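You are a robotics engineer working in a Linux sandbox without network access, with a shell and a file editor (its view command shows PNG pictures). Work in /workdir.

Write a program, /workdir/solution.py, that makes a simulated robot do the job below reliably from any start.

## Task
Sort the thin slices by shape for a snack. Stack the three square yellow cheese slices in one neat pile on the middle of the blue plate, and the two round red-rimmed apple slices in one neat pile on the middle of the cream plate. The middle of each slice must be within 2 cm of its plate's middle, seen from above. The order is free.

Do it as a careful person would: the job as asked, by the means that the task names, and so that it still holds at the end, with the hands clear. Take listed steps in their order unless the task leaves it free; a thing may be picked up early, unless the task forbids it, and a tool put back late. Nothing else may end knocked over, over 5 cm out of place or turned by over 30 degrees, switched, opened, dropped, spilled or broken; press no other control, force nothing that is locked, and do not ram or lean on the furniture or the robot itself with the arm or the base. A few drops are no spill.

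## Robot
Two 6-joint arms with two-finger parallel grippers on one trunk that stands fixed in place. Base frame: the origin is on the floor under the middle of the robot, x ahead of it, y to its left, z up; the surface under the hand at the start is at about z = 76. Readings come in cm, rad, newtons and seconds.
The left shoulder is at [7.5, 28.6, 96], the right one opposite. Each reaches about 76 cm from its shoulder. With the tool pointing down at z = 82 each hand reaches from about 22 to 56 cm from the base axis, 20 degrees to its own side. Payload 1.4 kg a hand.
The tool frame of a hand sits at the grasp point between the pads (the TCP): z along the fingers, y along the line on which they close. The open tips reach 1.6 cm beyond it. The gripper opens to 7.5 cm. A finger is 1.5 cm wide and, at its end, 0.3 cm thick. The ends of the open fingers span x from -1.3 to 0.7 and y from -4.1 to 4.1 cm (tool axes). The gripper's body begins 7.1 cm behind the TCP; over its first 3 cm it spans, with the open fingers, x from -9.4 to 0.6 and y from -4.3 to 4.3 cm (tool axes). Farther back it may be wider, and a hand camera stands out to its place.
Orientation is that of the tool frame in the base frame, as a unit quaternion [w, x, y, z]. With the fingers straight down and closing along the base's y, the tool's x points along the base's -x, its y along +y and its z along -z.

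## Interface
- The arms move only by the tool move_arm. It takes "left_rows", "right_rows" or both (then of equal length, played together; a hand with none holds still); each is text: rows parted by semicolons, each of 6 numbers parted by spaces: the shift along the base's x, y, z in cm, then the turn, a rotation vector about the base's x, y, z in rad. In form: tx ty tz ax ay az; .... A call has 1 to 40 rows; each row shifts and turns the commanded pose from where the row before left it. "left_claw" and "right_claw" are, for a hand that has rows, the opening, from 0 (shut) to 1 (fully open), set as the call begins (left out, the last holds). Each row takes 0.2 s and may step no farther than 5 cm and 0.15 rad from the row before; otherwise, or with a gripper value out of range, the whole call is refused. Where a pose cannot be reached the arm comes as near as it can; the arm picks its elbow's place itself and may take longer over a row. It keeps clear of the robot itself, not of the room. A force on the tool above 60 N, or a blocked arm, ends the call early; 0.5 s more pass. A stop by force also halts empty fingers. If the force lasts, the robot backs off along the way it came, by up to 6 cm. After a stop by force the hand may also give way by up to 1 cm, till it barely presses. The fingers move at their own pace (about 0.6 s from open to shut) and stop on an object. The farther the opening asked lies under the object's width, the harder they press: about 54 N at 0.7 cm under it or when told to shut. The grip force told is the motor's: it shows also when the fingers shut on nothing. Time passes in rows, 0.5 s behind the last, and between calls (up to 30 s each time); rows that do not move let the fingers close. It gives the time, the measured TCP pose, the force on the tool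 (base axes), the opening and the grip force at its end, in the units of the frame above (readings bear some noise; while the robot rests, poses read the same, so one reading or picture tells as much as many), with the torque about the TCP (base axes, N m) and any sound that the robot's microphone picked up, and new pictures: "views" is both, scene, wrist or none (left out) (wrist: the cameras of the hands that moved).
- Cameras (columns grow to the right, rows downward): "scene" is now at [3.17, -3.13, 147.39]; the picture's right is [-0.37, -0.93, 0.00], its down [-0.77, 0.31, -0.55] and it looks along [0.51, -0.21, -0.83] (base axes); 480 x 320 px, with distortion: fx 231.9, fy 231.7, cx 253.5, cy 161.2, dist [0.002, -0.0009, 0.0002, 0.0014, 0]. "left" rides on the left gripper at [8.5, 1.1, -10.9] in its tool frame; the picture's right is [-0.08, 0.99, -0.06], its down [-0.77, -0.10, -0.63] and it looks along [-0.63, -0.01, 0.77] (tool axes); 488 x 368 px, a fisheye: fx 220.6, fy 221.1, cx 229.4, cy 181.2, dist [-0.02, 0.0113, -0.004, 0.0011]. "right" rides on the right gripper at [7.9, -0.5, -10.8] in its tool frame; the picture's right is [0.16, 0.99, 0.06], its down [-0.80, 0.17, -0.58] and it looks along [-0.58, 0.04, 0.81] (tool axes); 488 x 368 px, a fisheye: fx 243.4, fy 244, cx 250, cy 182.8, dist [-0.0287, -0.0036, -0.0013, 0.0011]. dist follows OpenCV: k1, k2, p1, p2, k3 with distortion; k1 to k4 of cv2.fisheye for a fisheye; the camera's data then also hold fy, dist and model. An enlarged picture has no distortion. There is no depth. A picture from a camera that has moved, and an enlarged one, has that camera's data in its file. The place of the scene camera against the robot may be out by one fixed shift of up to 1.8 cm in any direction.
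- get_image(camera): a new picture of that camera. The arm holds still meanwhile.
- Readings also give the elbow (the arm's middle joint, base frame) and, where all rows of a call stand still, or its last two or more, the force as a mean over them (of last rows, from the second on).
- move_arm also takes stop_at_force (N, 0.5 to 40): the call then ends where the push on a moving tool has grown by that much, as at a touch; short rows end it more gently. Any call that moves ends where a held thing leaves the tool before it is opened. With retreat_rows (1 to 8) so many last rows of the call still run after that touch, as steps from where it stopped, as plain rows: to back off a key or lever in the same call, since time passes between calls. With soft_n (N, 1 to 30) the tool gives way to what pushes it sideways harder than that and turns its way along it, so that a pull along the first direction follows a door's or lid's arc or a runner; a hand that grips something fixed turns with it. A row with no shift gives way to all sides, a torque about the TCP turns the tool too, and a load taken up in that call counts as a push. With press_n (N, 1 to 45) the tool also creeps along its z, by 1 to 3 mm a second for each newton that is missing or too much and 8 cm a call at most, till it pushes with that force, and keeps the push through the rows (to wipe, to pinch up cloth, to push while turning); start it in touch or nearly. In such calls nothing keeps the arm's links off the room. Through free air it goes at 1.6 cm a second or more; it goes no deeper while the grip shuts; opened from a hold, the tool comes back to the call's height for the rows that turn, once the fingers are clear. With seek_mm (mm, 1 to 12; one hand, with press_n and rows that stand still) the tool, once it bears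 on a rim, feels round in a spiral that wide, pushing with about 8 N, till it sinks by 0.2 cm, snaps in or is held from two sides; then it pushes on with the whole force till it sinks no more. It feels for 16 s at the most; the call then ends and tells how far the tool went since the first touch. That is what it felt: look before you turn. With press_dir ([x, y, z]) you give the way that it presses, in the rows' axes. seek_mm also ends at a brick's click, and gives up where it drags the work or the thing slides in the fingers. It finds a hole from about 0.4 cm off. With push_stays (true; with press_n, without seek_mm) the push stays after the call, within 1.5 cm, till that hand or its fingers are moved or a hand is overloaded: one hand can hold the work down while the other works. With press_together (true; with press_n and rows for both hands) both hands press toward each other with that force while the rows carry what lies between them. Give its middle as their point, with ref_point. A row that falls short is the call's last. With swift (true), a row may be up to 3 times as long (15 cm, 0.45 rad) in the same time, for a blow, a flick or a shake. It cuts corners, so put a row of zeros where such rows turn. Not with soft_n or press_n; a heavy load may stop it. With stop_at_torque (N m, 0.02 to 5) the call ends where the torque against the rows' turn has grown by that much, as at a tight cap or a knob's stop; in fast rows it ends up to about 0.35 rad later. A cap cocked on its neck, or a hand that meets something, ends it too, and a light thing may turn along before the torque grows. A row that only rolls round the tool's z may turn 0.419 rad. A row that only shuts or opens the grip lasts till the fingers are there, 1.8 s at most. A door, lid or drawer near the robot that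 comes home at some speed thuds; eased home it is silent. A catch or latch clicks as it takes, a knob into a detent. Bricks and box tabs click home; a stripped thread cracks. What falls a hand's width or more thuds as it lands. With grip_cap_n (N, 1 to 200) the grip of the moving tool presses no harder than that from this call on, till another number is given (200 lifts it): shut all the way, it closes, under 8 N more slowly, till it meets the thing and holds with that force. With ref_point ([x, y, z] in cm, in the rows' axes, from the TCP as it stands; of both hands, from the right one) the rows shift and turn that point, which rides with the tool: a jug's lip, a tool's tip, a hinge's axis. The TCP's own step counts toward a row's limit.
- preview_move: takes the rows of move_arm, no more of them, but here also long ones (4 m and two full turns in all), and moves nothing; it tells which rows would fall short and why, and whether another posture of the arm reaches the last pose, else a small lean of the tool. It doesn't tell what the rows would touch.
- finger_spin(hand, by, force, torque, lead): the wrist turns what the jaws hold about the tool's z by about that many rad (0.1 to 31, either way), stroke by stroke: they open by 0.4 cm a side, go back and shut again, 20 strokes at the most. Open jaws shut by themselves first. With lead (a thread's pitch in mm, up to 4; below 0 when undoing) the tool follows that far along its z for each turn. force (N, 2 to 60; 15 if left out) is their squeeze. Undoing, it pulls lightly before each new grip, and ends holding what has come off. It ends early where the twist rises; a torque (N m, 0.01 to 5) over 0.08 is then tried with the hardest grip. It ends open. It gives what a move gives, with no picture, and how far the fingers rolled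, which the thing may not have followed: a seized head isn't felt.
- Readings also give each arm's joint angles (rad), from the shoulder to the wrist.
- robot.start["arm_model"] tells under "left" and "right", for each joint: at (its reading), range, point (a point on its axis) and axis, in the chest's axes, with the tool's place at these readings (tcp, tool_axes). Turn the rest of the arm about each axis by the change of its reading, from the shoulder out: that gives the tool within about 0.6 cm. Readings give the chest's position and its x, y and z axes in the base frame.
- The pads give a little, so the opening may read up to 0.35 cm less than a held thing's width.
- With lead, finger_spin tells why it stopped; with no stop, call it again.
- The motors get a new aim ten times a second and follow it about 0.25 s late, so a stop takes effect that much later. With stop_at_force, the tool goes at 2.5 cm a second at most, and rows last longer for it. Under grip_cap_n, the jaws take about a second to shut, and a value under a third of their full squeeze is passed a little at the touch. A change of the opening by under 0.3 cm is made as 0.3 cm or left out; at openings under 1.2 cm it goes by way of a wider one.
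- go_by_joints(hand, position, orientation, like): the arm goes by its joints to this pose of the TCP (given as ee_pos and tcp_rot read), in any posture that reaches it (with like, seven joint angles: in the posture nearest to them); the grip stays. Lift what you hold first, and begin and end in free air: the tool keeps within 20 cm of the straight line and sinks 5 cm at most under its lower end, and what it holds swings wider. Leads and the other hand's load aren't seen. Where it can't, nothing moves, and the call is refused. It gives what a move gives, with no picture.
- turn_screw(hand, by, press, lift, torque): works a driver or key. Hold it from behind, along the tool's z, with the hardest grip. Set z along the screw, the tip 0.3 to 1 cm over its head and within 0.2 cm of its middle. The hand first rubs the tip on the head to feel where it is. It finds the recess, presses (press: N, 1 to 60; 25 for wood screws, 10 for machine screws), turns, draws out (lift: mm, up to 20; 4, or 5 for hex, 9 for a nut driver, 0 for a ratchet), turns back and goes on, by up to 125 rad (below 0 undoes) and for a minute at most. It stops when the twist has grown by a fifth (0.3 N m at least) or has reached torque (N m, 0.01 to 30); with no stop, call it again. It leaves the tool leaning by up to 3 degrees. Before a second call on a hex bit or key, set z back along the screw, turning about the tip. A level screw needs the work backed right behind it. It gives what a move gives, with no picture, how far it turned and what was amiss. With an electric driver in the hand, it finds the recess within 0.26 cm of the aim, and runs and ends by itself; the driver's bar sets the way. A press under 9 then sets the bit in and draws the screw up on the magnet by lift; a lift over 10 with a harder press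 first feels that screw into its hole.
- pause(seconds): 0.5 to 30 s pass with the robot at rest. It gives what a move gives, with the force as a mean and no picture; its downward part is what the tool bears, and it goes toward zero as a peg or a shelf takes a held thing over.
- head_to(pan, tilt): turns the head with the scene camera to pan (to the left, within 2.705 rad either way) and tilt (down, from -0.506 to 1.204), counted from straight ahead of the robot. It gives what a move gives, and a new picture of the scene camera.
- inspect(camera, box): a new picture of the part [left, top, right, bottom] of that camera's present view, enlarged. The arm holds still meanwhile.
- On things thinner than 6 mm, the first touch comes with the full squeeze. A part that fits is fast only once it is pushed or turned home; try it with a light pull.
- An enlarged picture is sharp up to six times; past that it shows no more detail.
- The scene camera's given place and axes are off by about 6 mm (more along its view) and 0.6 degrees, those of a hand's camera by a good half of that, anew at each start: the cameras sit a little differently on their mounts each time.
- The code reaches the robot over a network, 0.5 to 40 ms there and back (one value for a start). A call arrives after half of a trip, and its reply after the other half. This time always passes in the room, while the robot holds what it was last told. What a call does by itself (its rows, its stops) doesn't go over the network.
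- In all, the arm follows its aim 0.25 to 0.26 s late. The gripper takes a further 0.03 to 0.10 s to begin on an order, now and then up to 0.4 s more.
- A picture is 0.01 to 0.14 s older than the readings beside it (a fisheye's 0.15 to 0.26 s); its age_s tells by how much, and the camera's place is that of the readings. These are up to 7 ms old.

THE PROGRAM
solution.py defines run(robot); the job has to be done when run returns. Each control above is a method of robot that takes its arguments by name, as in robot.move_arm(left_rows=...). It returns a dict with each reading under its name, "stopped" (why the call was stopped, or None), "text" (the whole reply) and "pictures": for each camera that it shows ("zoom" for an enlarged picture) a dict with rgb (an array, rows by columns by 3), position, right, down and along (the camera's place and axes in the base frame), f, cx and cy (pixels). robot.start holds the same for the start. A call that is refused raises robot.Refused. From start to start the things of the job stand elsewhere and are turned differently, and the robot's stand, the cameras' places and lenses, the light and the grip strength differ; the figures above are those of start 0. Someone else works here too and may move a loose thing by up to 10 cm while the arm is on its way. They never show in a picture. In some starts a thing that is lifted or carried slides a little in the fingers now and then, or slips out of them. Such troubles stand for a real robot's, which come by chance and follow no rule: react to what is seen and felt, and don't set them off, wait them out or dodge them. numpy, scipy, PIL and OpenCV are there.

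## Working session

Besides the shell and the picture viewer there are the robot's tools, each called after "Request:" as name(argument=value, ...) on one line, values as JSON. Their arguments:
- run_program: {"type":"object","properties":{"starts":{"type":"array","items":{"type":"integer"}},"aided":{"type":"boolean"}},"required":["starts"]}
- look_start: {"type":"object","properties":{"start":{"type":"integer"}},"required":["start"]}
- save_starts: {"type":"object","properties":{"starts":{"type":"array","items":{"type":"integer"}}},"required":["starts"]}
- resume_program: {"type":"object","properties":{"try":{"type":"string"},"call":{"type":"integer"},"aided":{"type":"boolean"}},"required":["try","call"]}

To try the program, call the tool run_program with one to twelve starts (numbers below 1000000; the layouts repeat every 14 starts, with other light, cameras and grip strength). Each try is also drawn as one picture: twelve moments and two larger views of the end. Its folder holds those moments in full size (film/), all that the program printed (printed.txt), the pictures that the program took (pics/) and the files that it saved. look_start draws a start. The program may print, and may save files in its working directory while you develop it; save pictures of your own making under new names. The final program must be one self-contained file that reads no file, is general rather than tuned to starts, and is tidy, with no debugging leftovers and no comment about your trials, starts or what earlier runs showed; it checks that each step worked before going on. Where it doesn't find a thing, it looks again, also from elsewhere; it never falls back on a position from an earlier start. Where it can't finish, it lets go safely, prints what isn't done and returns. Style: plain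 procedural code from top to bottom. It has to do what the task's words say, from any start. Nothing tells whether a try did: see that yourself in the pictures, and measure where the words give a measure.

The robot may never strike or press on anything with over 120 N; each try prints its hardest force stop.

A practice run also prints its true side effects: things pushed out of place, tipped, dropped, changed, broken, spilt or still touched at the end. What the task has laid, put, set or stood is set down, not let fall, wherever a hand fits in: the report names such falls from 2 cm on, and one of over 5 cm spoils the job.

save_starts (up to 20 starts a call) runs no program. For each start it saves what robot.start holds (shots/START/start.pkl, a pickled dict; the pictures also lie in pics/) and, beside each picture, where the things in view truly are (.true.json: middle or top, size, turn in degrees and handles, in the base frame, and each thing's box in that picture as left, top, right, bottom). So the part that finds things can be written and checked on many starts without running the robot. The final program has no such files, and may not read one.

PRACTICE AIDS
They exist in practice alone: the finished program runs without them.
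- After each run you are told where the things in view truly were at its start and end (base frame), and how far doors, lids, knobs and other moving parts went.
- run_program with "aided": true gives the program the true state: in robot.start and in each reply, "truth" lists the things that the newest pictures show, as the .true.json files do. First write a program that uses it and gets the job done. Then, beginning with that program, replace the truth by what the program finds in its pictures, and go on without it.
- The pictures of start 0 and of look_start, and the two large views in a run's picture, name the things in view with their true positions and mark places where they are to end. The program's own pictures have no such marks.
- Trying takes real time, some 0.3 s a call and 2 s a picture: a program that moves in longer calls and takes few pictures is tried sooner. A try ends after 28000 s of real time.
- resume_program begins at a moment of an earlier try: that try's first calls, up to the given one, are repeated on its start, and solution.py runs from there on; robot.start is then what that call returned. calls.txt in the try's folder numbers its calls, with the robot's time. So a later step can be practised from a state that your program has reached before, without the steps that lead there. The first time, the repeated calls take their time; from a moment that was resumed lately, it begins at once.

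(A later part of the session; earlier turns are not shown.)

```bash
cd /workdir && wc -l src/*.py && cat src/a_head.py src/b_vision.py
```

```text
   67 src/a_head.py
  372 src/b_vision.py
  179 src/c_arm.py
  104 src/d_look.py
  197 src/e_plan.py
  294 src/f_job.py
 1213 total
"""Stack the cheese slices on the blue plate and the apple slices on the cream plate.

The head camera tells roughly where everything lies. The hand cameras, calibrated against
their own fingertips, then measure each slice and plate relative to the hand.

Lengths are in cm, in the base's axes but with the table at z = 0. The pose of a slice or
plate is that of the middle of its top face or rim.
"""
import cv2
import numpy as np
from scipy.ndimage import gaussian_filter1d, maximum_filter, uniform_filter1d
from scipy.spatial.transform import Rotation

UP = np.array([0.0, 0.0, 1.0])
TABLE_GUESS = 76.0

SLICES = {"cheese": 3, "apple": 2}
PLATE_FOR = {"cheese": "blue", "apple": "cream"}
CHEESE_HALF = np.array([2.88, 2.58])
APPLE_RADIUS = 3.2
FLESH_RADIUS = 2.935
PLATE_RADIUS = 9.485
PLATE_FLOOR = 0.45
PLATE_PROFILE = [5.2, 6.9, PLATE_RADIUS], [PLATE_FLOOR, 1.7, 2.15]
HEIGHT = {"cheese": 0.8, "apple": 0.9, "blue": 1.83, "cream": 1.83}
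PILE_TOP = 2.8
# A slice that has slipped onto a plate's rim lies this high, and slopes up or down toward the outside.
RIM_TOP = 2.2
RIM_SLOPES = (0.25, -0.42)
# Mixes of red, green and blue in which each kind stands out from what is around it.
CHANNEL = {"cheese": [0.5, 0.9, -0.6], "apple": [-0.3, 1.2, 0.1],
           "blue": [-1.0, 0.0, 1.0], "cream": [0.2, 0.4, 0.4]}
FAR = 28.0
FLAT = 0.09

# The gripper in tool axes, a finger's y counted from its pad outward: the finger's outline
# as the hand's camera sees it, and the corners of the parts that hide the table from it.
OPEN = 7.5
FINGER = np.array([[0.68, 1.36, -2.67], [0.68, 0.745, -1.19], [0.68, 0.26, 1.53],
                   [0.68, 0.0, 1.53], [-0.61, 0.0, 1.53], [-2.64, 0.0, -1.27]])
FINGER_ROOT = np.array([[0.68, 0.75, -1.2], [-2.64, 0.0, -1.27], [0.68, 0.0, -1.2], [0.68, 2.8, -5.6],
                        [-6.5, 0.0, -6.5], [0.68, 0.0, -7.5], [0.68, 2.8, -7.5]])
PALM = np.array([[x, y, z] for x in (0.6, -9.4) for y in (-5, 5) for z in (-6.8, -12)])
TIPS = np.array([[0.68, 0.0, 1.67], [-0.61, 0.0, 1.67]])
LENS = np.array([8.5, 0.0, -10.9])
# The top front edge (x, z) of the robot's deck in the base frame, and the parts to keep off it.
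DECK = np.array([16.4, 86.0])
BULK = np.array([LENS, LENS + [0, 0, 3], [0.6, 4.3, -7.1], [0.6, -4.3, -7.1], [-9.4, 4.3, -7.1], [-9.4, -4.3, -7.1]])

SIDE = {"left": 1, "right": -1}
JOINTS = [0, 1, 3, 4, 5, 6]
# How far each joint's aim has to lead it before it moves, and the error that is let stand.
PLAY = np.array([0.001, 0.009, 0.004, 0.002, 0.002, 0.001])
DEAD = np.array([0.0015, 0.0015, 0.0015, 0.002, 0.003, 0.005])

HEAD_VIEWS = [(0.0, 1.1), (0.45, 1.05), (-0.45, 1.05), (0.1, 0.85)]
HAND_VIEWS = [(26, 12), (26, -12), (34, 28), (34, -28), (46, 12), (46, -12)]
MIDDLE = np.array([34.0, 0.0, 0.0])
HOVER = 7.0
CARRY = 4.2
TIP_GAP = 0.2
PUT_GAP = 0.15
GRIP_N = {"cheese": 5, "apple": 2}
TOUCH_N = 5.5
TIDY = 1.2
PILE_RADIUS = 4.5
MOST_MOVES = 24


# ---------------------------------------------------------------- geometry

def turn(vector):
    return cv2.Rodrigues(np.asarray(vector, float))[0]


def turn_vector(matrix):
    return Rotation.from_matrix(matrix).as_rotvec()


def yaw_of(rot):
    return np.arctan2(rot[1, 0], rot[0, 0])


def apart(a, b):
    """Distance seen from above."""
    return np.hypot(a[0] - b[0], a[1] - b[1])


def along_chain(corners, counts):
    """Evenly spread points on a chain of corners, and the chain's direction at each."""
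    points, tangents = [], []
    for a, b, n in zip(corners[:-1], corners[1:], counts):
        points.append(a + (b - a) * ((np.arange(n) + 0.5) / n)[:, None])
        tangents.append(np.tile((b - a) / np.linalg.norm(b - a), (n, 1)))
    return np.vstack(points), np.vstack(tangents)


def outline(kind):
    """Points and directions round a thing's top, anticlockwise, in its own frame."""
    if kind == "cheese":
        signs = np.array([[1, 1], [-1, 1], [-1, -1], [1, -1], [1, 1]])
        return along_chain(np.c_[signs * CHEESE_HALF, np.zeros(5)], [16] * 4)
    radius, n = (FLESH_RADIUS, 64) if kind == "apple" else (PLATE_RADIUS, 128)
    a = np.arange(n) * 2 * np.pi / n
    return radius * np.c_[np.cos(a), np.sin(a), 0 * a], np.c_[-np.sin(a), np.cos(a), 0 * a]


def finger_outline(width):
    corners = FINGER + [0, width / 2, 0]
    points, tangents = along_chain(corners, [6, 14, 3, 6, 14])
    return np.vstack([points, points * [1, -1, 1]]), np.vstack([tangents, tangents * [-1, 1, -1]])


# ---------------------------------------------------------------- seeing

def camera_of(picture):
    u, _, vt = np.linalg.svd(np.array([picture["right"], picture["down"], picture["along"]], float).T)
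    cam = dict(picture, axes=u @ vt, position=np.array(picture["position"], float))
    cam["image"] = cv2.GaussianBlur(picture["rgb"].astype(np.float32), (0, 0), 0.6)
    cam["blocked"] = np.zeros(picture["rgb"].shape[:2], np.float32)
    return cam


def project(cam, points):
    x, y, z = np.moveaxis((points - cam["position"]) @ cam["axes"], -1, 0)
    k = cam.get("dist")
    if cam.get("model") == "fisheye":
        r = np.hypot(x, y) + 1e-9
        t = np.arctan2(r, z)
        scale = t * np.polyval([k[3], k[2], k[1], k[0], 1], t * t) / r
        a, b = x * scale, y * scale
    else:
        a, b = x / np.maximum(z, 0.1), y / np.maximum(z, 0.1)
        if k is not None:
            r2 = np.minimum(a * a + b * b, 3.0)
            scale = np.polyval([k[4], k[1], k[0], 1], r2)
            a, b = (a * scale + 2 * k[2] * a * b + k[3] * (r2 + 2 * a * a),
                    b * scale + 2 * k[3] * a * b + k[2] * (r2 + 2 * b * b))
    return np.stack([cam["f"] * a + cam["cx"], cam.get("fy", cam["f"]) * b + cam["cy"]], -1)


def sample(image, pixels):
    pixels = pixels.astype(np.float32).reshape(len(pixels), -1, 2)
    return cv2.remap(image, pixels, None, cv2.INTER_LINEAR, borderMode=cv2.BORDER_REPLICATE)


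def in_view(cam, pixels):
    rows, columns = cam["blocked"].shape
    inside = np.all((pixels > 3) & (pixels < [columns - 4, rows - 4]), axis=-1)
    if cam.get("model") == "fisheye":
        inside &= np.hypot(pixels[..., 0] - cam["cx"], pixels[..., 1] - cam["cy"]) < 0.93 * cam["f"]
    return inside & (sample(cam["blocked"], pixels).reshape(inside.shape) == 0)


def block(cam, points):
    """Mark the part of the picture that a body with these corners hides."""
    hull = cv2.convexHull(np.round(project(cam, points)).astype(np.int32))
    cv2.fillConvexPoly(cam["blocked"], hull, 1.0)
    cv2.polylines(cam["blocked"], [hull], True, 1.0, 7)


def pixels_and_normals(cam, points, tangents):
    pixels = project(cam, points)
    ahead = project(cam, points + 0.01 * tangents) - pixels
    ahead /= np.linalg.norm(ahead, axis=1)[:, None] + 1e-12
    return pixels, np.c_[-ahead[:, 1], ahead[:, 0]]


def find_edges(cam, pixels, normals, reach, inner):
    """How far out along each normal the picture's edge lies, and how strong it is.

    inner tells for each whether the innermost or the outermost edge is meant; None, the strongest.
    """
    steps = np.arange(-reach - 2, reach + 2.01, 0.25)
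    colours = sample(cam["image"], pixels[:, None] + steps[:, None] * normals[:, None])
    slope = 4 * gaussian_filter1d(uniform_filter1d(colours, 3, axis=0), 2.0, axis=1, order=1)
    strength = np.linalg.norm(slope, axis=2)
    peaks = (strength >= np.roll(strength, 1, 1)) & (strength > np.roll(strength, -1, 1))
    strength, slope, steps = (strength * peaks)[:, 8:-8], slope[:, 8:-8], steps[8:-8]
    if inner is None:
        best = np.argmax(strength * np.exp(-0.5 * (steps / reach) ** 2), axis=1)
    else:
        clear = strength >= np.maximum(4.0, np.where(inner, 0.22, 0.35) * strength.max(1))[:, None]
        strongest = slope[np.arange(len(slope)), strength.argmax(1)]
        clear &= inner[:, None] | (np.sum(slope * strongest[:, None], axis=2) > 0)
        best = np.where(inner, np.argmax(clear, axis=1), -1 - np.argmax(clear[:, ::-1], axis=1))
    return steps[best], strength[np.arange(len(best)), best]


def fit_outline(cam, model, pos, rot, spread, reaches, inner=None):
    """Move a rigid outline onto the picture's edges.

    spread tells how far it may shift (x, y, z) and turn (about x, y, z) from the given pose;
    reaches, how far from the outline an edge is sought in each round.
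    """
    first_pos, first_rot = pos, rot
    prior = np.diag(1 / np.square(spread))
    for reach in reaches:
        per_cm = cam["f"] / np.linalg.norm(pos - cam["position"])
        pixels, normals = pixels_and_normals(cam, pos + model[0] @ rot.T, model[1] @ rot.T)
        offsets, strength = find_edges(cam, pixels, normals, max(2.0, reach * per_cm), inner)
        edges = pixels + offsets[:, None] * normals
        visible = in_view(cam, pixels)
        usable = visible & (strength > 2.5)
        slack = max(0.7, 0.06 * per_cm)
        for width in (3, 2, 1):
            arms = model[0] @ rot.T
            pixels = project(cam, pos + arms)
            misses = np.sum((edges - pixels) * normals, axis=1)
            by_shift = np.stack([np.sum((project(cam, pos + arms + 0.01 * axis) - pixels) * normals, axis=1)
                                 for axis in np.eye(3)], axis=1) / 0.01
            jacobian = np.hstack([by_shift, np.cross(arms, by_shift)])
            scale = max(slack, width * reach * per_cm / 5)
            weights = usable / (1 + (misses / scale) ** 2) ** 2 / (3 * slack) ** 2
            strayed = np.r_[pos - first_pos, turn_vector(rot @ first_rot.T)]
            step = np.linalg.solve(jacobian.T * weights @ jacobian + prior,
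                                   jacobian.T @ (weights * misses) - prior @ strayed)
            pos, rot = pos + step[:3], turn(step[3:]) @ rot
    agreement = usable / (1 + (misses / slack) ** 2)
    return {"pos": pos, "rot": rot, "seen": visible.mean(),
            "support": np.sum(agreement > 0.3) / max(visible.sum(), 1),
            "merit": (agreement.sum() - strayed @ prior @ strayed) / max(visible.sum(), 1)}


def propose(cam, kind, centre, half, heights, axes, count):
    """The likeliest poses of a kind in a square around centre, on planes at these heights in these axes."""
    cell = 0.5 if kind in ("blue", "cream") else 0.25
    points, tangents = outline(kind)
    size = int(np.linalg.norm(points, axis=1).max() / cell) + 2
    ticks = np.arange(-int(half / cell) - size, int(half / cell) + size + 1) * cell
    yaws = np.radians(np.arange(0, 180, 10) if kind == "cheese" else [0])
    found = []
    for height in heights:
        grid = centre + np.stack(np.broadcast_arrays(ticks[:, None], ticks, height), -1) @ axes.T
        pixels = project(cam, grid)
        plane = np.log(sample(cam["image"], pixels) + 25) @ np.float32(CHANNEL[kind])
        plane = cv2.GaussianBlur(plane, (0, 0), 1.0)
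        slopes = np.array(np.gradient(plane))
        slopes *= in_view(cam, pixels) / (np.hypot(*slopes) + 0.04)
        scores = []
        for yaw in yaws:
            rot = turn(yaw * UP)
            cells = tuple((np.round(points @ rot.T / cell)[:, :2].astype(int) + size).T)
            inward = np.cross(UP, tangents @ rot.T)
            score = 0
            for axis in (0, 1):
                kernel = np.zeros((2 * size + 1,) * 2, np.float32)
                np.add.at(kernel, cells, inward[:, axis] / len(points))
                score = score + cv2.filter2D(slopes[axis], -1, kernel)
            scores.append(score[size:-size, size:-size])
        best = np.max(scores, axis=0)
        for i, j in np.argwhere((best == maximum_filter(best, size)) & (best > 0.1)):
            yaw = yaws[np.argmax([score[i, j] for score in scores])]
            found.append((best[i, j], grid[i + size, j + size], axes @ turn(yaw * UP)))
    kept = []
    for _, pos, rot in sorted(found, key=lambda f: -f[0]):
        near = size * cell * 0.6 * cam["f"] / np.linalg.norm(pos - cam["position"])
        if all(np.linalg.norm(project(cam, pos) - project(cam, other)) > near * 0.6 for other, _ in kept):
            kept.append((pos, rot))
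        if len(kept) == count:
            break
    return kept


def measure(cam, kind, pos, rot, tilt_spread, height_spread=2.0):
    """Fit a thing's pose from a guess."""
    spread = [2.0, 2.0, height_spread, tilt_spread, tilt_spread, 0.3]
    points, tangents = outline(kind)
    side_shows = np.sum(((cam["position"] - pos) @ rot - points) * np.cross(tangents, UP), axis=1) > 2
    inner = side_shows | (kind == "apple") if kind in SLICES else None
    fit = fit_outline(cam, (points, tangents), pos, rot, spread, (0.55, 0.4, 0.25, 0.2, 0.15), inner)
    return dict(fit, kind=kind, range=np.linalg.norm(fit["pos"] - cam["position"]))


def as_leaning(cam, fit):
    """Fit a slice again, free to lean on something; that is rare, so it has to fit clearly better."""
    leaning = measure(cam, fit["kind"], fit["pos"], fit["rot"], 0.25)
    return dict(leaning, merit=leaning["merit"] - 0.08, support=leaning["support"] - 0.1)


def looks_right(cam, thing, expected=()):
    """Whether a fitted outline has the edges and the colours of its kind.

    Glare hides a plate's colour in a flat view, so a plate that is expected is known by its place.
    """
    kind = thing["kind"]
    if thing["seen"] < 0.45 or thing["support"] < (0.73 if kind in SLICES else 0.6) + 0.45 * (1 - thing["seen"]):
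        return False
    for old in expected:
        if kind not in SLICES and old["kind"] not in SLICES:
            gap = apart(thing["pos"], old["pos"])
            if gap < 5 or (gap > 14 and old["kind"] == kind):
                return gap < 5 and old["kind"] == kind
    arms = outline(kind)[0] @ thing["rot"].T
    pixels = project(cam, thing["pos"] + arms[:, None] * np.c_[[0.5, 0.75, 0.85, 1.0, 1.04, 1.08, 1.15]])
    colours, shown = np.log(sample(cam["image"], pixels) + 10), in_view(cam, pixels).all(axis=1)
    rings = colours[shown]
    if len(rings) < 16:
        return False
    inside = np.median(rings[:, 2], axis=0)
    contrast = inside - np.median(rings[:, 6], axis=0)
    yellow = (inside[0] + inside[1]) / 2 - inside[2]
    if kind not in SLICES:
        blue = contrast[2] - contrast[0] - 2 * yellow
        return blue > 0.55 if kind == "blue" else blue < 0.35 and contrast[1] > max(0.08, 1 - thing["support"])
    red_rim = np.median((rings[:, 3:6, 0] - rings[:, 3:6, 1]).max(axis=1)) - (inside[0] - inside[1])
    even = np.percentile(np.ptp(rings[:, :2] - inside, axis=2), 70) < 0.2
    if kind == "apple":
        return even and yellow > 0 and red_rim > max(0.06, 0.2 - yellow)
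    either_side = (shown * np.abs(colours[:, 2] - colours[:, 6]).max(axis=1)).reshape(2, -1).max(axis=0)
    return even and yellow > 0.28 and np.mean(either_side > 0.14) > 0.7 * np.mean(either_side > 0)


def guesses_for(cam, kind, centre, half, known):
    """Poses worth fitting: where the kind is known or shows lying flat; on a plate also piled or leaning."""
    above = cam["position"][2]
    lowest = 1.06 * (above - HEIGHT[kind])
    highest = max(3.0, 0.96 * (above - (PILE_TOP if kind in SLICES else HEIGHT[kind])))
    heights = above - lowest / 1.08 ** np.arange(np.clip(np.log(lowest / highest) / 0.077 + 1, 1, 8))
    guesses = [(thing["pos"], thing["rot"]) for thing in known
               if thing["kind"] == kind and in_view(cam, project(cam, thing["pos"][None]))[0]]
    for pos, rot in propose(cam, kind, centre * [1, 1, 0], half, heights, np.eye(3), 6 if kind in SLICES else 3):
        guesses.append((pos, rot))
        pos = seen_at(cam, pos, RIM_TOP)
        plate = plate_at(pos, known, 3.2) if kind in SLICES else None
        if plate and apart(pos, plate["pos"]) < 3.5:
            guesses += [(pile_top(plate, kind, n + 1), rot) for n in range(SLICES[kind])]
        elif plate and above - RIM_TOP > 0.7 * apart(pos, cam["position"]):
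            hinge = np.cross(pos - plate["pos"], UP) / apart(pos, plate["pos"])
            for slope in RIM_SLOPES[:1 + int(apart(pos, plate["pos"]) > 8)]:
                guesses += propose(cam, kind, pos, 2.0, (-0.6, 0, 0.6), turn(slope * hinge), 1)
    return guesses + [(pos, rot @ turn(np.pi / 2 * UP)) for pos, rot in guesses if kind == "cheese"]


def find(cam, centre, half, expected, tilt_spread):
    """The plates and slices in a square round centre, on a table that is about at z = 0."""
    things = []
    for kinds in (PLATE_FOR.values(), SLICES):
        fits = [measure(cam, kind, pos, rot, tilt_spread)
                for kind in kinds for pos, rot in guesses_for(cam, kind, centre, half, things + expected)]
        fits += [as_leaning(cam, fit) for fit in fits
                 if kinds is SLICES and fit["range"] < FAR and fit["seen"] > 0.8 and 0.4 < fit["merit"] < 0.88]
        for thing in sorted(fits, key=lambda fit: -fit["merit"] - 0.1 * any(unmoved(fit, old) for old in expected)):
            upright = thing["rot"][2, 2] > (0.8 if thing["kind"] in SLICES else 0.96)
            on_table = abs(thing["pos"][2] - 1.5) < 2.5 + 0.12 * thing["range"]
            facing = (cam["position"] - thing["pos"]) @ thing["rot"][:, 2] > 0.2 * thing["range"]
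            new = not any(twins(cam, thing, other) for other in things)
            if upright and on_table and facing and new and looks_right(cam, thing, expected):
                things.append(thing)
    return things


def seen_at(cam, point, height):
    """The point at this height that the camera sees in line with the given one."""
    ray = point - cam["position"]
    return point + ray * (height - point[2]) / ray[2]


def unmoved(fit, old):
    """Whether a fit bears out what a near look has measured before."""
    return (fit["kind"] == old["kind"] and old.get("range", 0) < FAR and old.get("seen", 1) > 0.8
            and np.linalg.norm(fit["pos"] - old["pos"]) < 1.2 and abs(fit["rot"][:, 0] @ old["rot"][:, 0]) > 0.95)


def twins(cam, thing, other):
    """Whether two fits in one picture stand for the same thing."""
    if thing["kind"] not in SLICES or other["kind"] not in SLICES:
        return thing["kind"] == other["kind"]
    gap = np.linalg.norm(project(cam, thing["pos"]) - project(cam, other["pos"]))
    return gap < 1.6 * cam["f"] / thing["range"]


def plate_at(point, things, margin):
    return next((thing for thing in things
                 if thing["kind"] not in SLICES and apart(point, thing["pos"]) < PLATE_RADIUS + margin), None)


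def plate_under(thing, things):
    """The plate that a slice lies on or leans on, if any."""
    return plate_at(thing["pos"], things, 1.5 if thing["rot"][2, 2] > np.cos(2 * FLAT) else 3.2)


def pile_top(plate, kind, count):
    return plate["pos"] + (PLATE_FLOOR + count * HEIGHT[kind] - HEIGHT[plate["kind"]]) * UP


def level(cam, things, known, pivot, tilt_spread, lift_spread):
    """Turn about pivot and lift the camera and its things till they rest on z = 0.

    Returns that turn and that lift.
    """
    rows, misses, spreads = list(np.eye(3)), [0, 0, 0], [tilt_spread, tilt_spread, lift_spread]
    for thing in things:
        leans = thing["rot"][2, 2] < np.cos(0.05 + 2 * tilt_spread)
        if thing["kind"] in SLICES and (leans or thing["seen"] < 0.8 or plate_under(thing, things + known)):
            continue
        x, y, _ = thing["pos"] - pivot
        rows += [[y, -x, 1], [0, 1, 0], [-1, 0, 0]]
        misses += [HEIGHT[thing["kind"]] - thing["pos"][2], -thing["rot"][0, 2], -thing["rot"][1, 2]]
        doubt = (1.0 if thing["kind"] in SLICES else 0.5) / (thing["seen"] * thing["support"]) ** 2
        spreads += [0.05 + 0.012 * doubt * (cam["position"][2] + 0.3 * thing["range"])]
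        spreads += [0.0013 * doubt * thing["range"]] * 2
    rows, misses = np.array(rows) / np.c_[spreads], np.array(misses) / spreads
    weights = np.ones(len(rows))
    for _ in range(8):
        best = np.linalg.solve(rows.T * weights @ rows, rows.T @ (weights * misses))
        weights[3:] = 1 / (1 + ((rows @ best - misses)[3:] / 1.5) ** 2)
    tilt, lift = turn([best[0], best[1], 0]), best[2] * UP
    cam["position"], cam["axes"] = pivot + lift + tilt @ (cam["position"] - pivot), tilt @ cam["axes"]
    for thing in things:
        thing["pos"], thing["rot"] = pivot + lift + tilt @ (thing["pos"] - pivot), tilt @ thing["rot"]
    return tilt, lift


def lay_flat(cam, things, known):
    """Take out small tilts, and the heights of far things, which one picture tells poorly."""
    for thing in things:
        far = thing["range"] > FAR or (thing["kind"] in SLICES and thing["seen"] < 0.8)
        if thing["kind"] not in SLICES or thing["rot"][2, 2] > np.cos(2 * FLAT if far else FLAT):
            thing["rot"] = turn(yaw_of(thing["rot"]) * UP)
        if far:
            on_plate = thing["kind"] in SLICES and plate_under(thing, things + known)
            thing["pos"] = seen_at(cam, thing["pos"], RIM_TOP if on_plate else HEIGHT[thing["kind"]])


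def merge(cam, things, known):
    """The things just seen, and those known before that this picture says nothing against."""
    kept = []
    for old in known:
        same = [thing for thing in things if thing["kind"] == old["kind"]]
        if old["kind"] in SLICES:
            shown = in_view(cam, project(cam, old["pos"] + outline(old["kind"])[0] @ old["rot"].T)).mean()
            missed = shown > 0.8 and np.linalg.norm(old["pos"] - cam["position"]) < 22
            gone = missed or any(apart(old["pos"], thing["pos"]) < 4.5 for thing in same)
        else:
            gone = bool(same)
        if not gone:
            kept.append(dict(old, fresh=False))
    return [dict(thing, fresh=True) for thing in things] + kept
```

```bash
cd /workdir && cat src/c_arm.py src/d_look.py
```

```text
# ---------------------------------------------------------------- the arms

def new_arm(robot, hand):
    """An arm's state. offset and skew lead from its readings to where the tool truly is."""
    arm = {"robot": robot, "hand": hand, "model": robot.start["arm_model"][hand],
           "chest": np.array(robot.start["chest position"], float),
           "offset": -TABLE_GUESS * UP, "skew": np.eye(3), "looked_from": None, "camera_shifts": [],
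           "camera": None, "held": None, "failed": []}
    read(arm, robot.start)
    arm["aim"] = arm["read"]
    return arm


def read(arm, reply):
    hand = arm["hand"]
    w, x, y, z = reply[hand + "_tcp_rot"]
    arm["read"] = np.array(reply[hand + "_ee_pos"], float), Rotation.from_quat([x, y, z, w]).as_matrix()
    arm["joints"] = np.array(reply[hand + "_joint angles"], float)[JOINTS]
    arm["width"], arm["push"] = reply[hand + "_width"], reply[hand + "_ft_force"][2]


def tool_pose(arm):
    return arm["read"][0] + arm["offset"], arm["skew"] @ arm["read"][1]


def as_read(arm, pose):
    return pose[0] - arm["offset"], arm["skew"].T @ pose[1]


def jacobian_of(arm):
    model = arm["model"]
    rot, shift, axes, points = np.eye(3), arm["chest"], [], []
    for j, angle in zip(JOINTS, arm["joints"]):
        axes.append(rot @ model["axis"][j])
        points.append(rot @ model["point"][j] + shift)
        rot = turn(axes[-1] * (angle - model["at"][j])) @ rot
        shift = points[-1] - rot @ model["point"][j]
    return np.vstack([np.cross(axes, arm["read"][0] - np.array(points)).T, np.array(axes).T])


def difference(pose, other):
    return np.r_[pose[0] - other[0], turn_vector(pose[1] @ other[1].T)]


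def shifted(pose, step):
    return pose[0] + step[:3], turn(step[3:]) @ pose[1]


def raised(pose, height):
    return pose[0] + height * UP, pose[1]


def tip_height(pose):
    return pose[0][2] + np.min(TIPS @ pose[1][2])


def between(first, last, shares):
    """Poses on the way from first to last; the heading never swings round by the back."""
    swing = (heading_of(last[1]) - heading_of(first[1])) * np.eye(6)[5]
    step = difference(shifted(last, -swing), first)
    return [shifted(shifted(first, share * step), share * swing) for share in shares]


def tool_axes(heading, pitch):
    """Fingers down, leaning by pitch toward heading, and closing level across it."""
    return turn(heading * UP) @ turn([0, np.pi - pitch, 0])


def heading_of(rot):
    return np.arctan2(-rot[0, 1], rot[1, 1])


def rows_through(arm, aims):
    rows = [difference(b, a) for a, b in zip([arm["aim"]] + aims, aims)]
    return {arm["hand"] + "_rows": "; ".join(" ".join(f"{v:.5f}" for v in row) for row in rows)}


def reachable(arm, poses):
    """Whether the arm can follow these poses, also if they turn out a little lower and nearer the trunk."""
    nearer = [(pos - 1.5 * pos * [1, 1, 0] / np.hypot(*pos[:2]) - 0.7 * UP, rot) for pos, rot in poses[::-1]]
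    reply = arm["robot"].preview_move(**rows_through(arm, [as_read(arm, pose) for pose in poses + nearer]))
    return "every row is in reach" in reply["text"]


def play_rows(arm, aims, **options):
    """Move the arm's aim through these poses; tells whether it went all the way."""
    reply = arm["robot"].move_arm(**rows_through(arm, aims), **options)
    before = arm["joints"]
    read(arm, reply)
    whole = not reply["stopped"] and "out of reach" not in reply["text"]
    aim, jacobian, moved = aims[-1] if whole else arm["read"], jacobian_of(arm), arm["joints"] - before
    # The aim itself can't be read, but the joints that moved rest about their play behind it.
    excess = np.linalg.solve(jacobian, difference(aim, arm["read"])) - PLAY * np.sign(moved)
    arm["aim"] = shifted(aim, -0.2 * jacobian @ (excess * (np.abs(moved) > 0.003)))
    return whole


def set_fingers(arm, opening, **options):
    """Open or shut the fingers, and wait till they have come to rest."""
    play_rows(arm, [arm["aim"]], **{arm["hand"] + "_claw": opening}, **options)
    for _ in range(6):
        before = arm["width"]
        play_rows(arm, [arm["aim"]])
        if abs(arm["width"] - before) < 0.04:
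            break


def glide(arm, pose, pace=3.5):
    """Go straight to a pose, easing in and out."""
    aim = as_read(arm, pose)
    step = 10 * difference(between(arm["aim"], aim, [0.1])[0], arm["aim"])
    n = int(np.ceil(1.6 * max(np.linalg.norm(step[:3]) / pace * 1.15, np.linalg.norm(step[3:]) / 0.14))) + 1
    aims = between(arm["aim"], aim, (1 - np.cos(np.pi * np.arange(1, n + 1) / n)) / 2)
    return all(play_rows(arm, aims[i:i + 40]) for i in range(0, n, 40))


def is_at(arm, pose, slack=1.0):
    """Whether the tool is at a pose; along its heading it may be off the most."""
    miss = difference(pose, tool_pose(arm))
    along = miss[:3] @ turn(heading_of(pose[1]) * UP)
    return np.all(np.abs(along) < slack * np.array([0.2, 0.12, 0.12])) and np.linalg.norm(miss[3:]) < slack * 0.02


def settle(arm, pose, slack=1.0):
    """Come to a pose in short, slow moves, each joint's aim leading it by what its friction takes.

    A touch from below ends it early, and counts as getting there only if it comes just short of the pose.
    """
    goal = as_read(arm, pose)
    for _ in range(7):
        if is_at(arm, pose, slack):
            break
        jacobian = jacobian_of(arm)
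        wanted = np.linalg.solve(jacobian, difference(goal, arm["read"]))
        lead = np.linalg.solve(jacobian, difference(arm["aim"], arm["read"]))
        way = np.sign(wanted)
        lead = np.where(np.abs(wanted) > DEAD, 0.8 * wanted + way * np.clip(way * lead, PLAY, 0.03), lead)
        aim = shifted(goal, jacobian @ (lead - wanted))
        step = difference(aim, arm["aim"])
        n = int(min(40, 2 + max(np.linalg.norm(step[:3]) / 0.4, np.linalg.norm(step[3:]) / 0.03)))
        if not play_rows(arm, between(arm["aim"], aim, np.arange(1, n + 1) / n)):
            return False
        short = arm["read"][0][2] - goal[0][2]
        if short > 0 and arm["push"] > TOUCH_N * (1 if short < 0.8 else 2.5):
            return play_rows(arm, [raised(arm["aim"], (arm["read"][0][2] - aim[0][2]) / 2)]) and short < 0.8
    return True


def touch_down(arm, pose):
    """Lower the tool till the table stops it, which tells that it is at the height of this pose."""
    for _ in range(11):
        before = arm["read"][0][2]
        if not play_rows(arm, between(arm["aim"], raised(arm["aim"], -0.45), (0.5, 1))):
            break
        if arm["push"] > TOUCH_N * (0.5 if before - arm["read"][0][2] < 0.17 else 1):
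            arm["offset"] = arm["offset"] + (pose[0] - tool_pose(arm)[0]) * UP
            return True
    return False


def rise(arm, height):
    """Take the fingertips straight up to this height, the first bit with care."""
    pose = tool_pose(arm)
    way = height - tip_height(pose)
    if way > 0.5:
        return settle(arm, raised(pose, min(way, 1.4)), 3.0) and glide(arm, raised(pose, way), 1.5)
    return True


def park(arm):
    """Take the hand up and aside, out of the head camera's view of the table."""
    side = SIDE[arm["hand"]]
    aside = np.array([25.0, 45.0 * side, 22.0]), tool_axes(0.3 * side, 0.0)
    rise(arm, HOVER)
    if not glide(arm, aside):
        glide(arm, (np.array([38.0, 15.0 * side, 16.0]), tool_axes(-0.4 * side, 0.2)))
        glide(arm, aside)


# ---------------------------------------------------------------- looking

def survey(robot, arms, known, views):
    """Add what the head camera finds, zoomed in, from each of these pans and tilts."""
    for pan, tilt in views:
        wide = camera_of(robot.head_to(pan=pan, tilt=tilt)["pictures"]["scene"])
        half = wide["f"] * np.array([0.525, 0.35])
        box = np.round(np.r_[[wide["cx"], wide["cy"]] - half, [wide["cx"], wide["cy"]] + half])
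        cam = camera_of(robot.inspect(camera="scene", box=box.astype(int).tolist())["pictures"]["zoom"])
        cam["position"] = cam["position"] - TABLE_GUESS * UP
        centre = cam["position"] - cam["axes"][:, 2] * cam["position"][2] / cam["axes"][2, 2]
        things = find(cam, centre, 42, [], 0.02)
        things = [thing for thing in things
                  if abs(thing["pos"][2] - 1.5) < 6 and thing["seen"] > (0.9 if thing["kind"] in SLICES else 0.7)]
        _, lift = level(cam, things, known, centre, 0.01, 2.0)
        lay_flat(cam, things, known)
        known = merge(cam, things, known)
        for arm in arms:
            if arm["looked_from"] is None and len(things) > 2:
                arm["offset"] = lift - TABLE_GUESS * UP
    return known


def calibrate(arm, picture):
    """Note how far off the open fingers show from where the camera's data put them."""
    cam, (pos, rot) = camera_of(picture), arm["read"]
    model = finger_outline(arm["width"])
    points = pos + model[0] @ rot.T
    normals = pixels_and_normals(cam, points, model[1] @ rot.T)[1]
    shifts = np.mgrid[-1:1:21j, -1:1:21j, -2.1:2.1:15j].reshape(3, -1).T @ cam["axes"].T
    pixels = project(cam, points + shifts[:, None])
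    edges = np.linalg.norm(sample(cam["image"], pixels + normals) - sample(cam["image"], pixels - normals), axis=2)
    shift = shifts[np.argmax(np.sqrt(edges).mean(axis=1))]
    fit = fit_outline(cam, model, pos + shift, rot, [1, 1, 1, 0.001, 0.001, 0.001], (0.2, 0.12, 0.1))
    if fit["support"] > 0.75:
        arm["camera_shifts"].append((fit["pos"] - pos) @ rot)


def hand_camera(arm, picture):
    """The hand's camera where it truly is, with the gripper masked out."""
    cam, (pos, rot) = camera_of(picture), tool_pose(arm)
    shift = np.median(arm["camera_shifts"] or [np.zeros(3)], axis=0)
    cam["position"] = pos + arm["skew"] @ (cam["position"] - arm["read"][0]) - rot @ shift
    cam["axes"] = arm["skew"] @ cam["axes"]
    for part in (FINGER[1:], FINGER_ROOT):
        for side in (1, -1):
            block(cam, pos + ((part + [0, arm["width"] / 2, 0]) * [1, side, 1]) @ rot.T)
    block(cam, pos + PALM @ rot.T)
    return cam


def in_hand(pose, thing):
    """A thing's pose in the frame of a tool at this pose."""
    return {"kind": thing["kind"], "pos": (thing["pos"] - pose[0]) @ pose[1], "rot": pose[1].T @ thing["rot"]}


def in_world(pose, held):
    return {"kind": held["kind"], "pos": pose[0] + pose[1] @ held["pos"], "rot": pose[1] @ held["rot"]}


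def track_held(arm, cam):
    """Follow the slice as it slides in the fingers, and mask it out of the picture.

    The grip squeezes it out of shape, so only a clear shift across the view, from one picture to another, counts.
    """
    pose, held = tool_pose(arm), arm["held"]
    kind, last = held["kind"], in_world(pose, held.get("shown", held))
    guesses = [(last["pos"], last["rot"])] + propose(cam, kind, last["pos"], 2.0, (-0.4, 0, 0.4), last["rot"], 2)
    fits = [measure(cam, kind, *guess, 0.15, 0.5) for guess in guesses]
    fits = [fit for fit in fits if looks_right(cam, fit) and np.linalg.norm(fit["pos"] - last["pos"]) < 2.5
            and np.trace(fit["rot"].T @ last["rot"]) > 2.4]
    now = max(fits, key=lambda fit: fit["merit"], default=last)
    slide, ray = now["pos"] - last["pos"], last["pos"] - cam["position"]
    if fits and "shown" not in held:
        held["shown"] = in_hand(pose, now)
    elif np.linalg.norm(np.cross(slide, ray)) > 0.42 * np.linalg.norm(ray):
        held.update(pos=held["pos"] + slide @ pose[1], shown=in_hand(pose, now))
    top = 1.1 * outline(kind)[0]
    block(cam, now["pos"] + np.vstack([top, top - HEIGHT[kind] * UP]) @ now["rot"].T)


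def look(arm, known):
    """Look with the hand's camera, correct where the tool is thought to be, and update the things."""
    reply = arm["robot"].move_arm(**rows_through(arm, [arm["aim"]]), views="wrist")
    read(arm, reply)
    picture = reply["pictures"][arm["hand"]]
    if arm["width"] > OPEN - 0.2 and len(arm["camera_shifts"]) < 5:
        calibrate(arm, picture)
    moved = np.linalg.norm(difference(arm["read"], arm["looked_from"]) * np.repeat([1, 20], 3)) \
        if arm["looked_from"] else np.inf
    for _ in range(2):
        cam, pivot = hand_camera(arm, picture), tool_pose(arm)[0]
        if arm["held"]:
            track_held(arm, cam)
        things = find(cam, pivot, 22, known, 0.08)
        tilt, lift = level(cam, things, known, pivot, min(0.05, 0.015 + 0.003 * moved), min(2.0, 0.2 + 0.1 * moved))
        arm["skew"], arm["offset"] = tilt @ arm["skew"], arm["offset"] + lift
        if tilt[2, 2] > np.cos(0.035) and abs(lift[2]) < 0.6:
            break
    arm["camera"], arm["looked_from"] = cam, arm["read"] if things else arm["looked_from"]
    lay_flat(cam, things, known)
    return merge(cam, [thing for thing in things if 0.15 < thing["pos"][2] < PILE_TOP + 1.5], known)
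```

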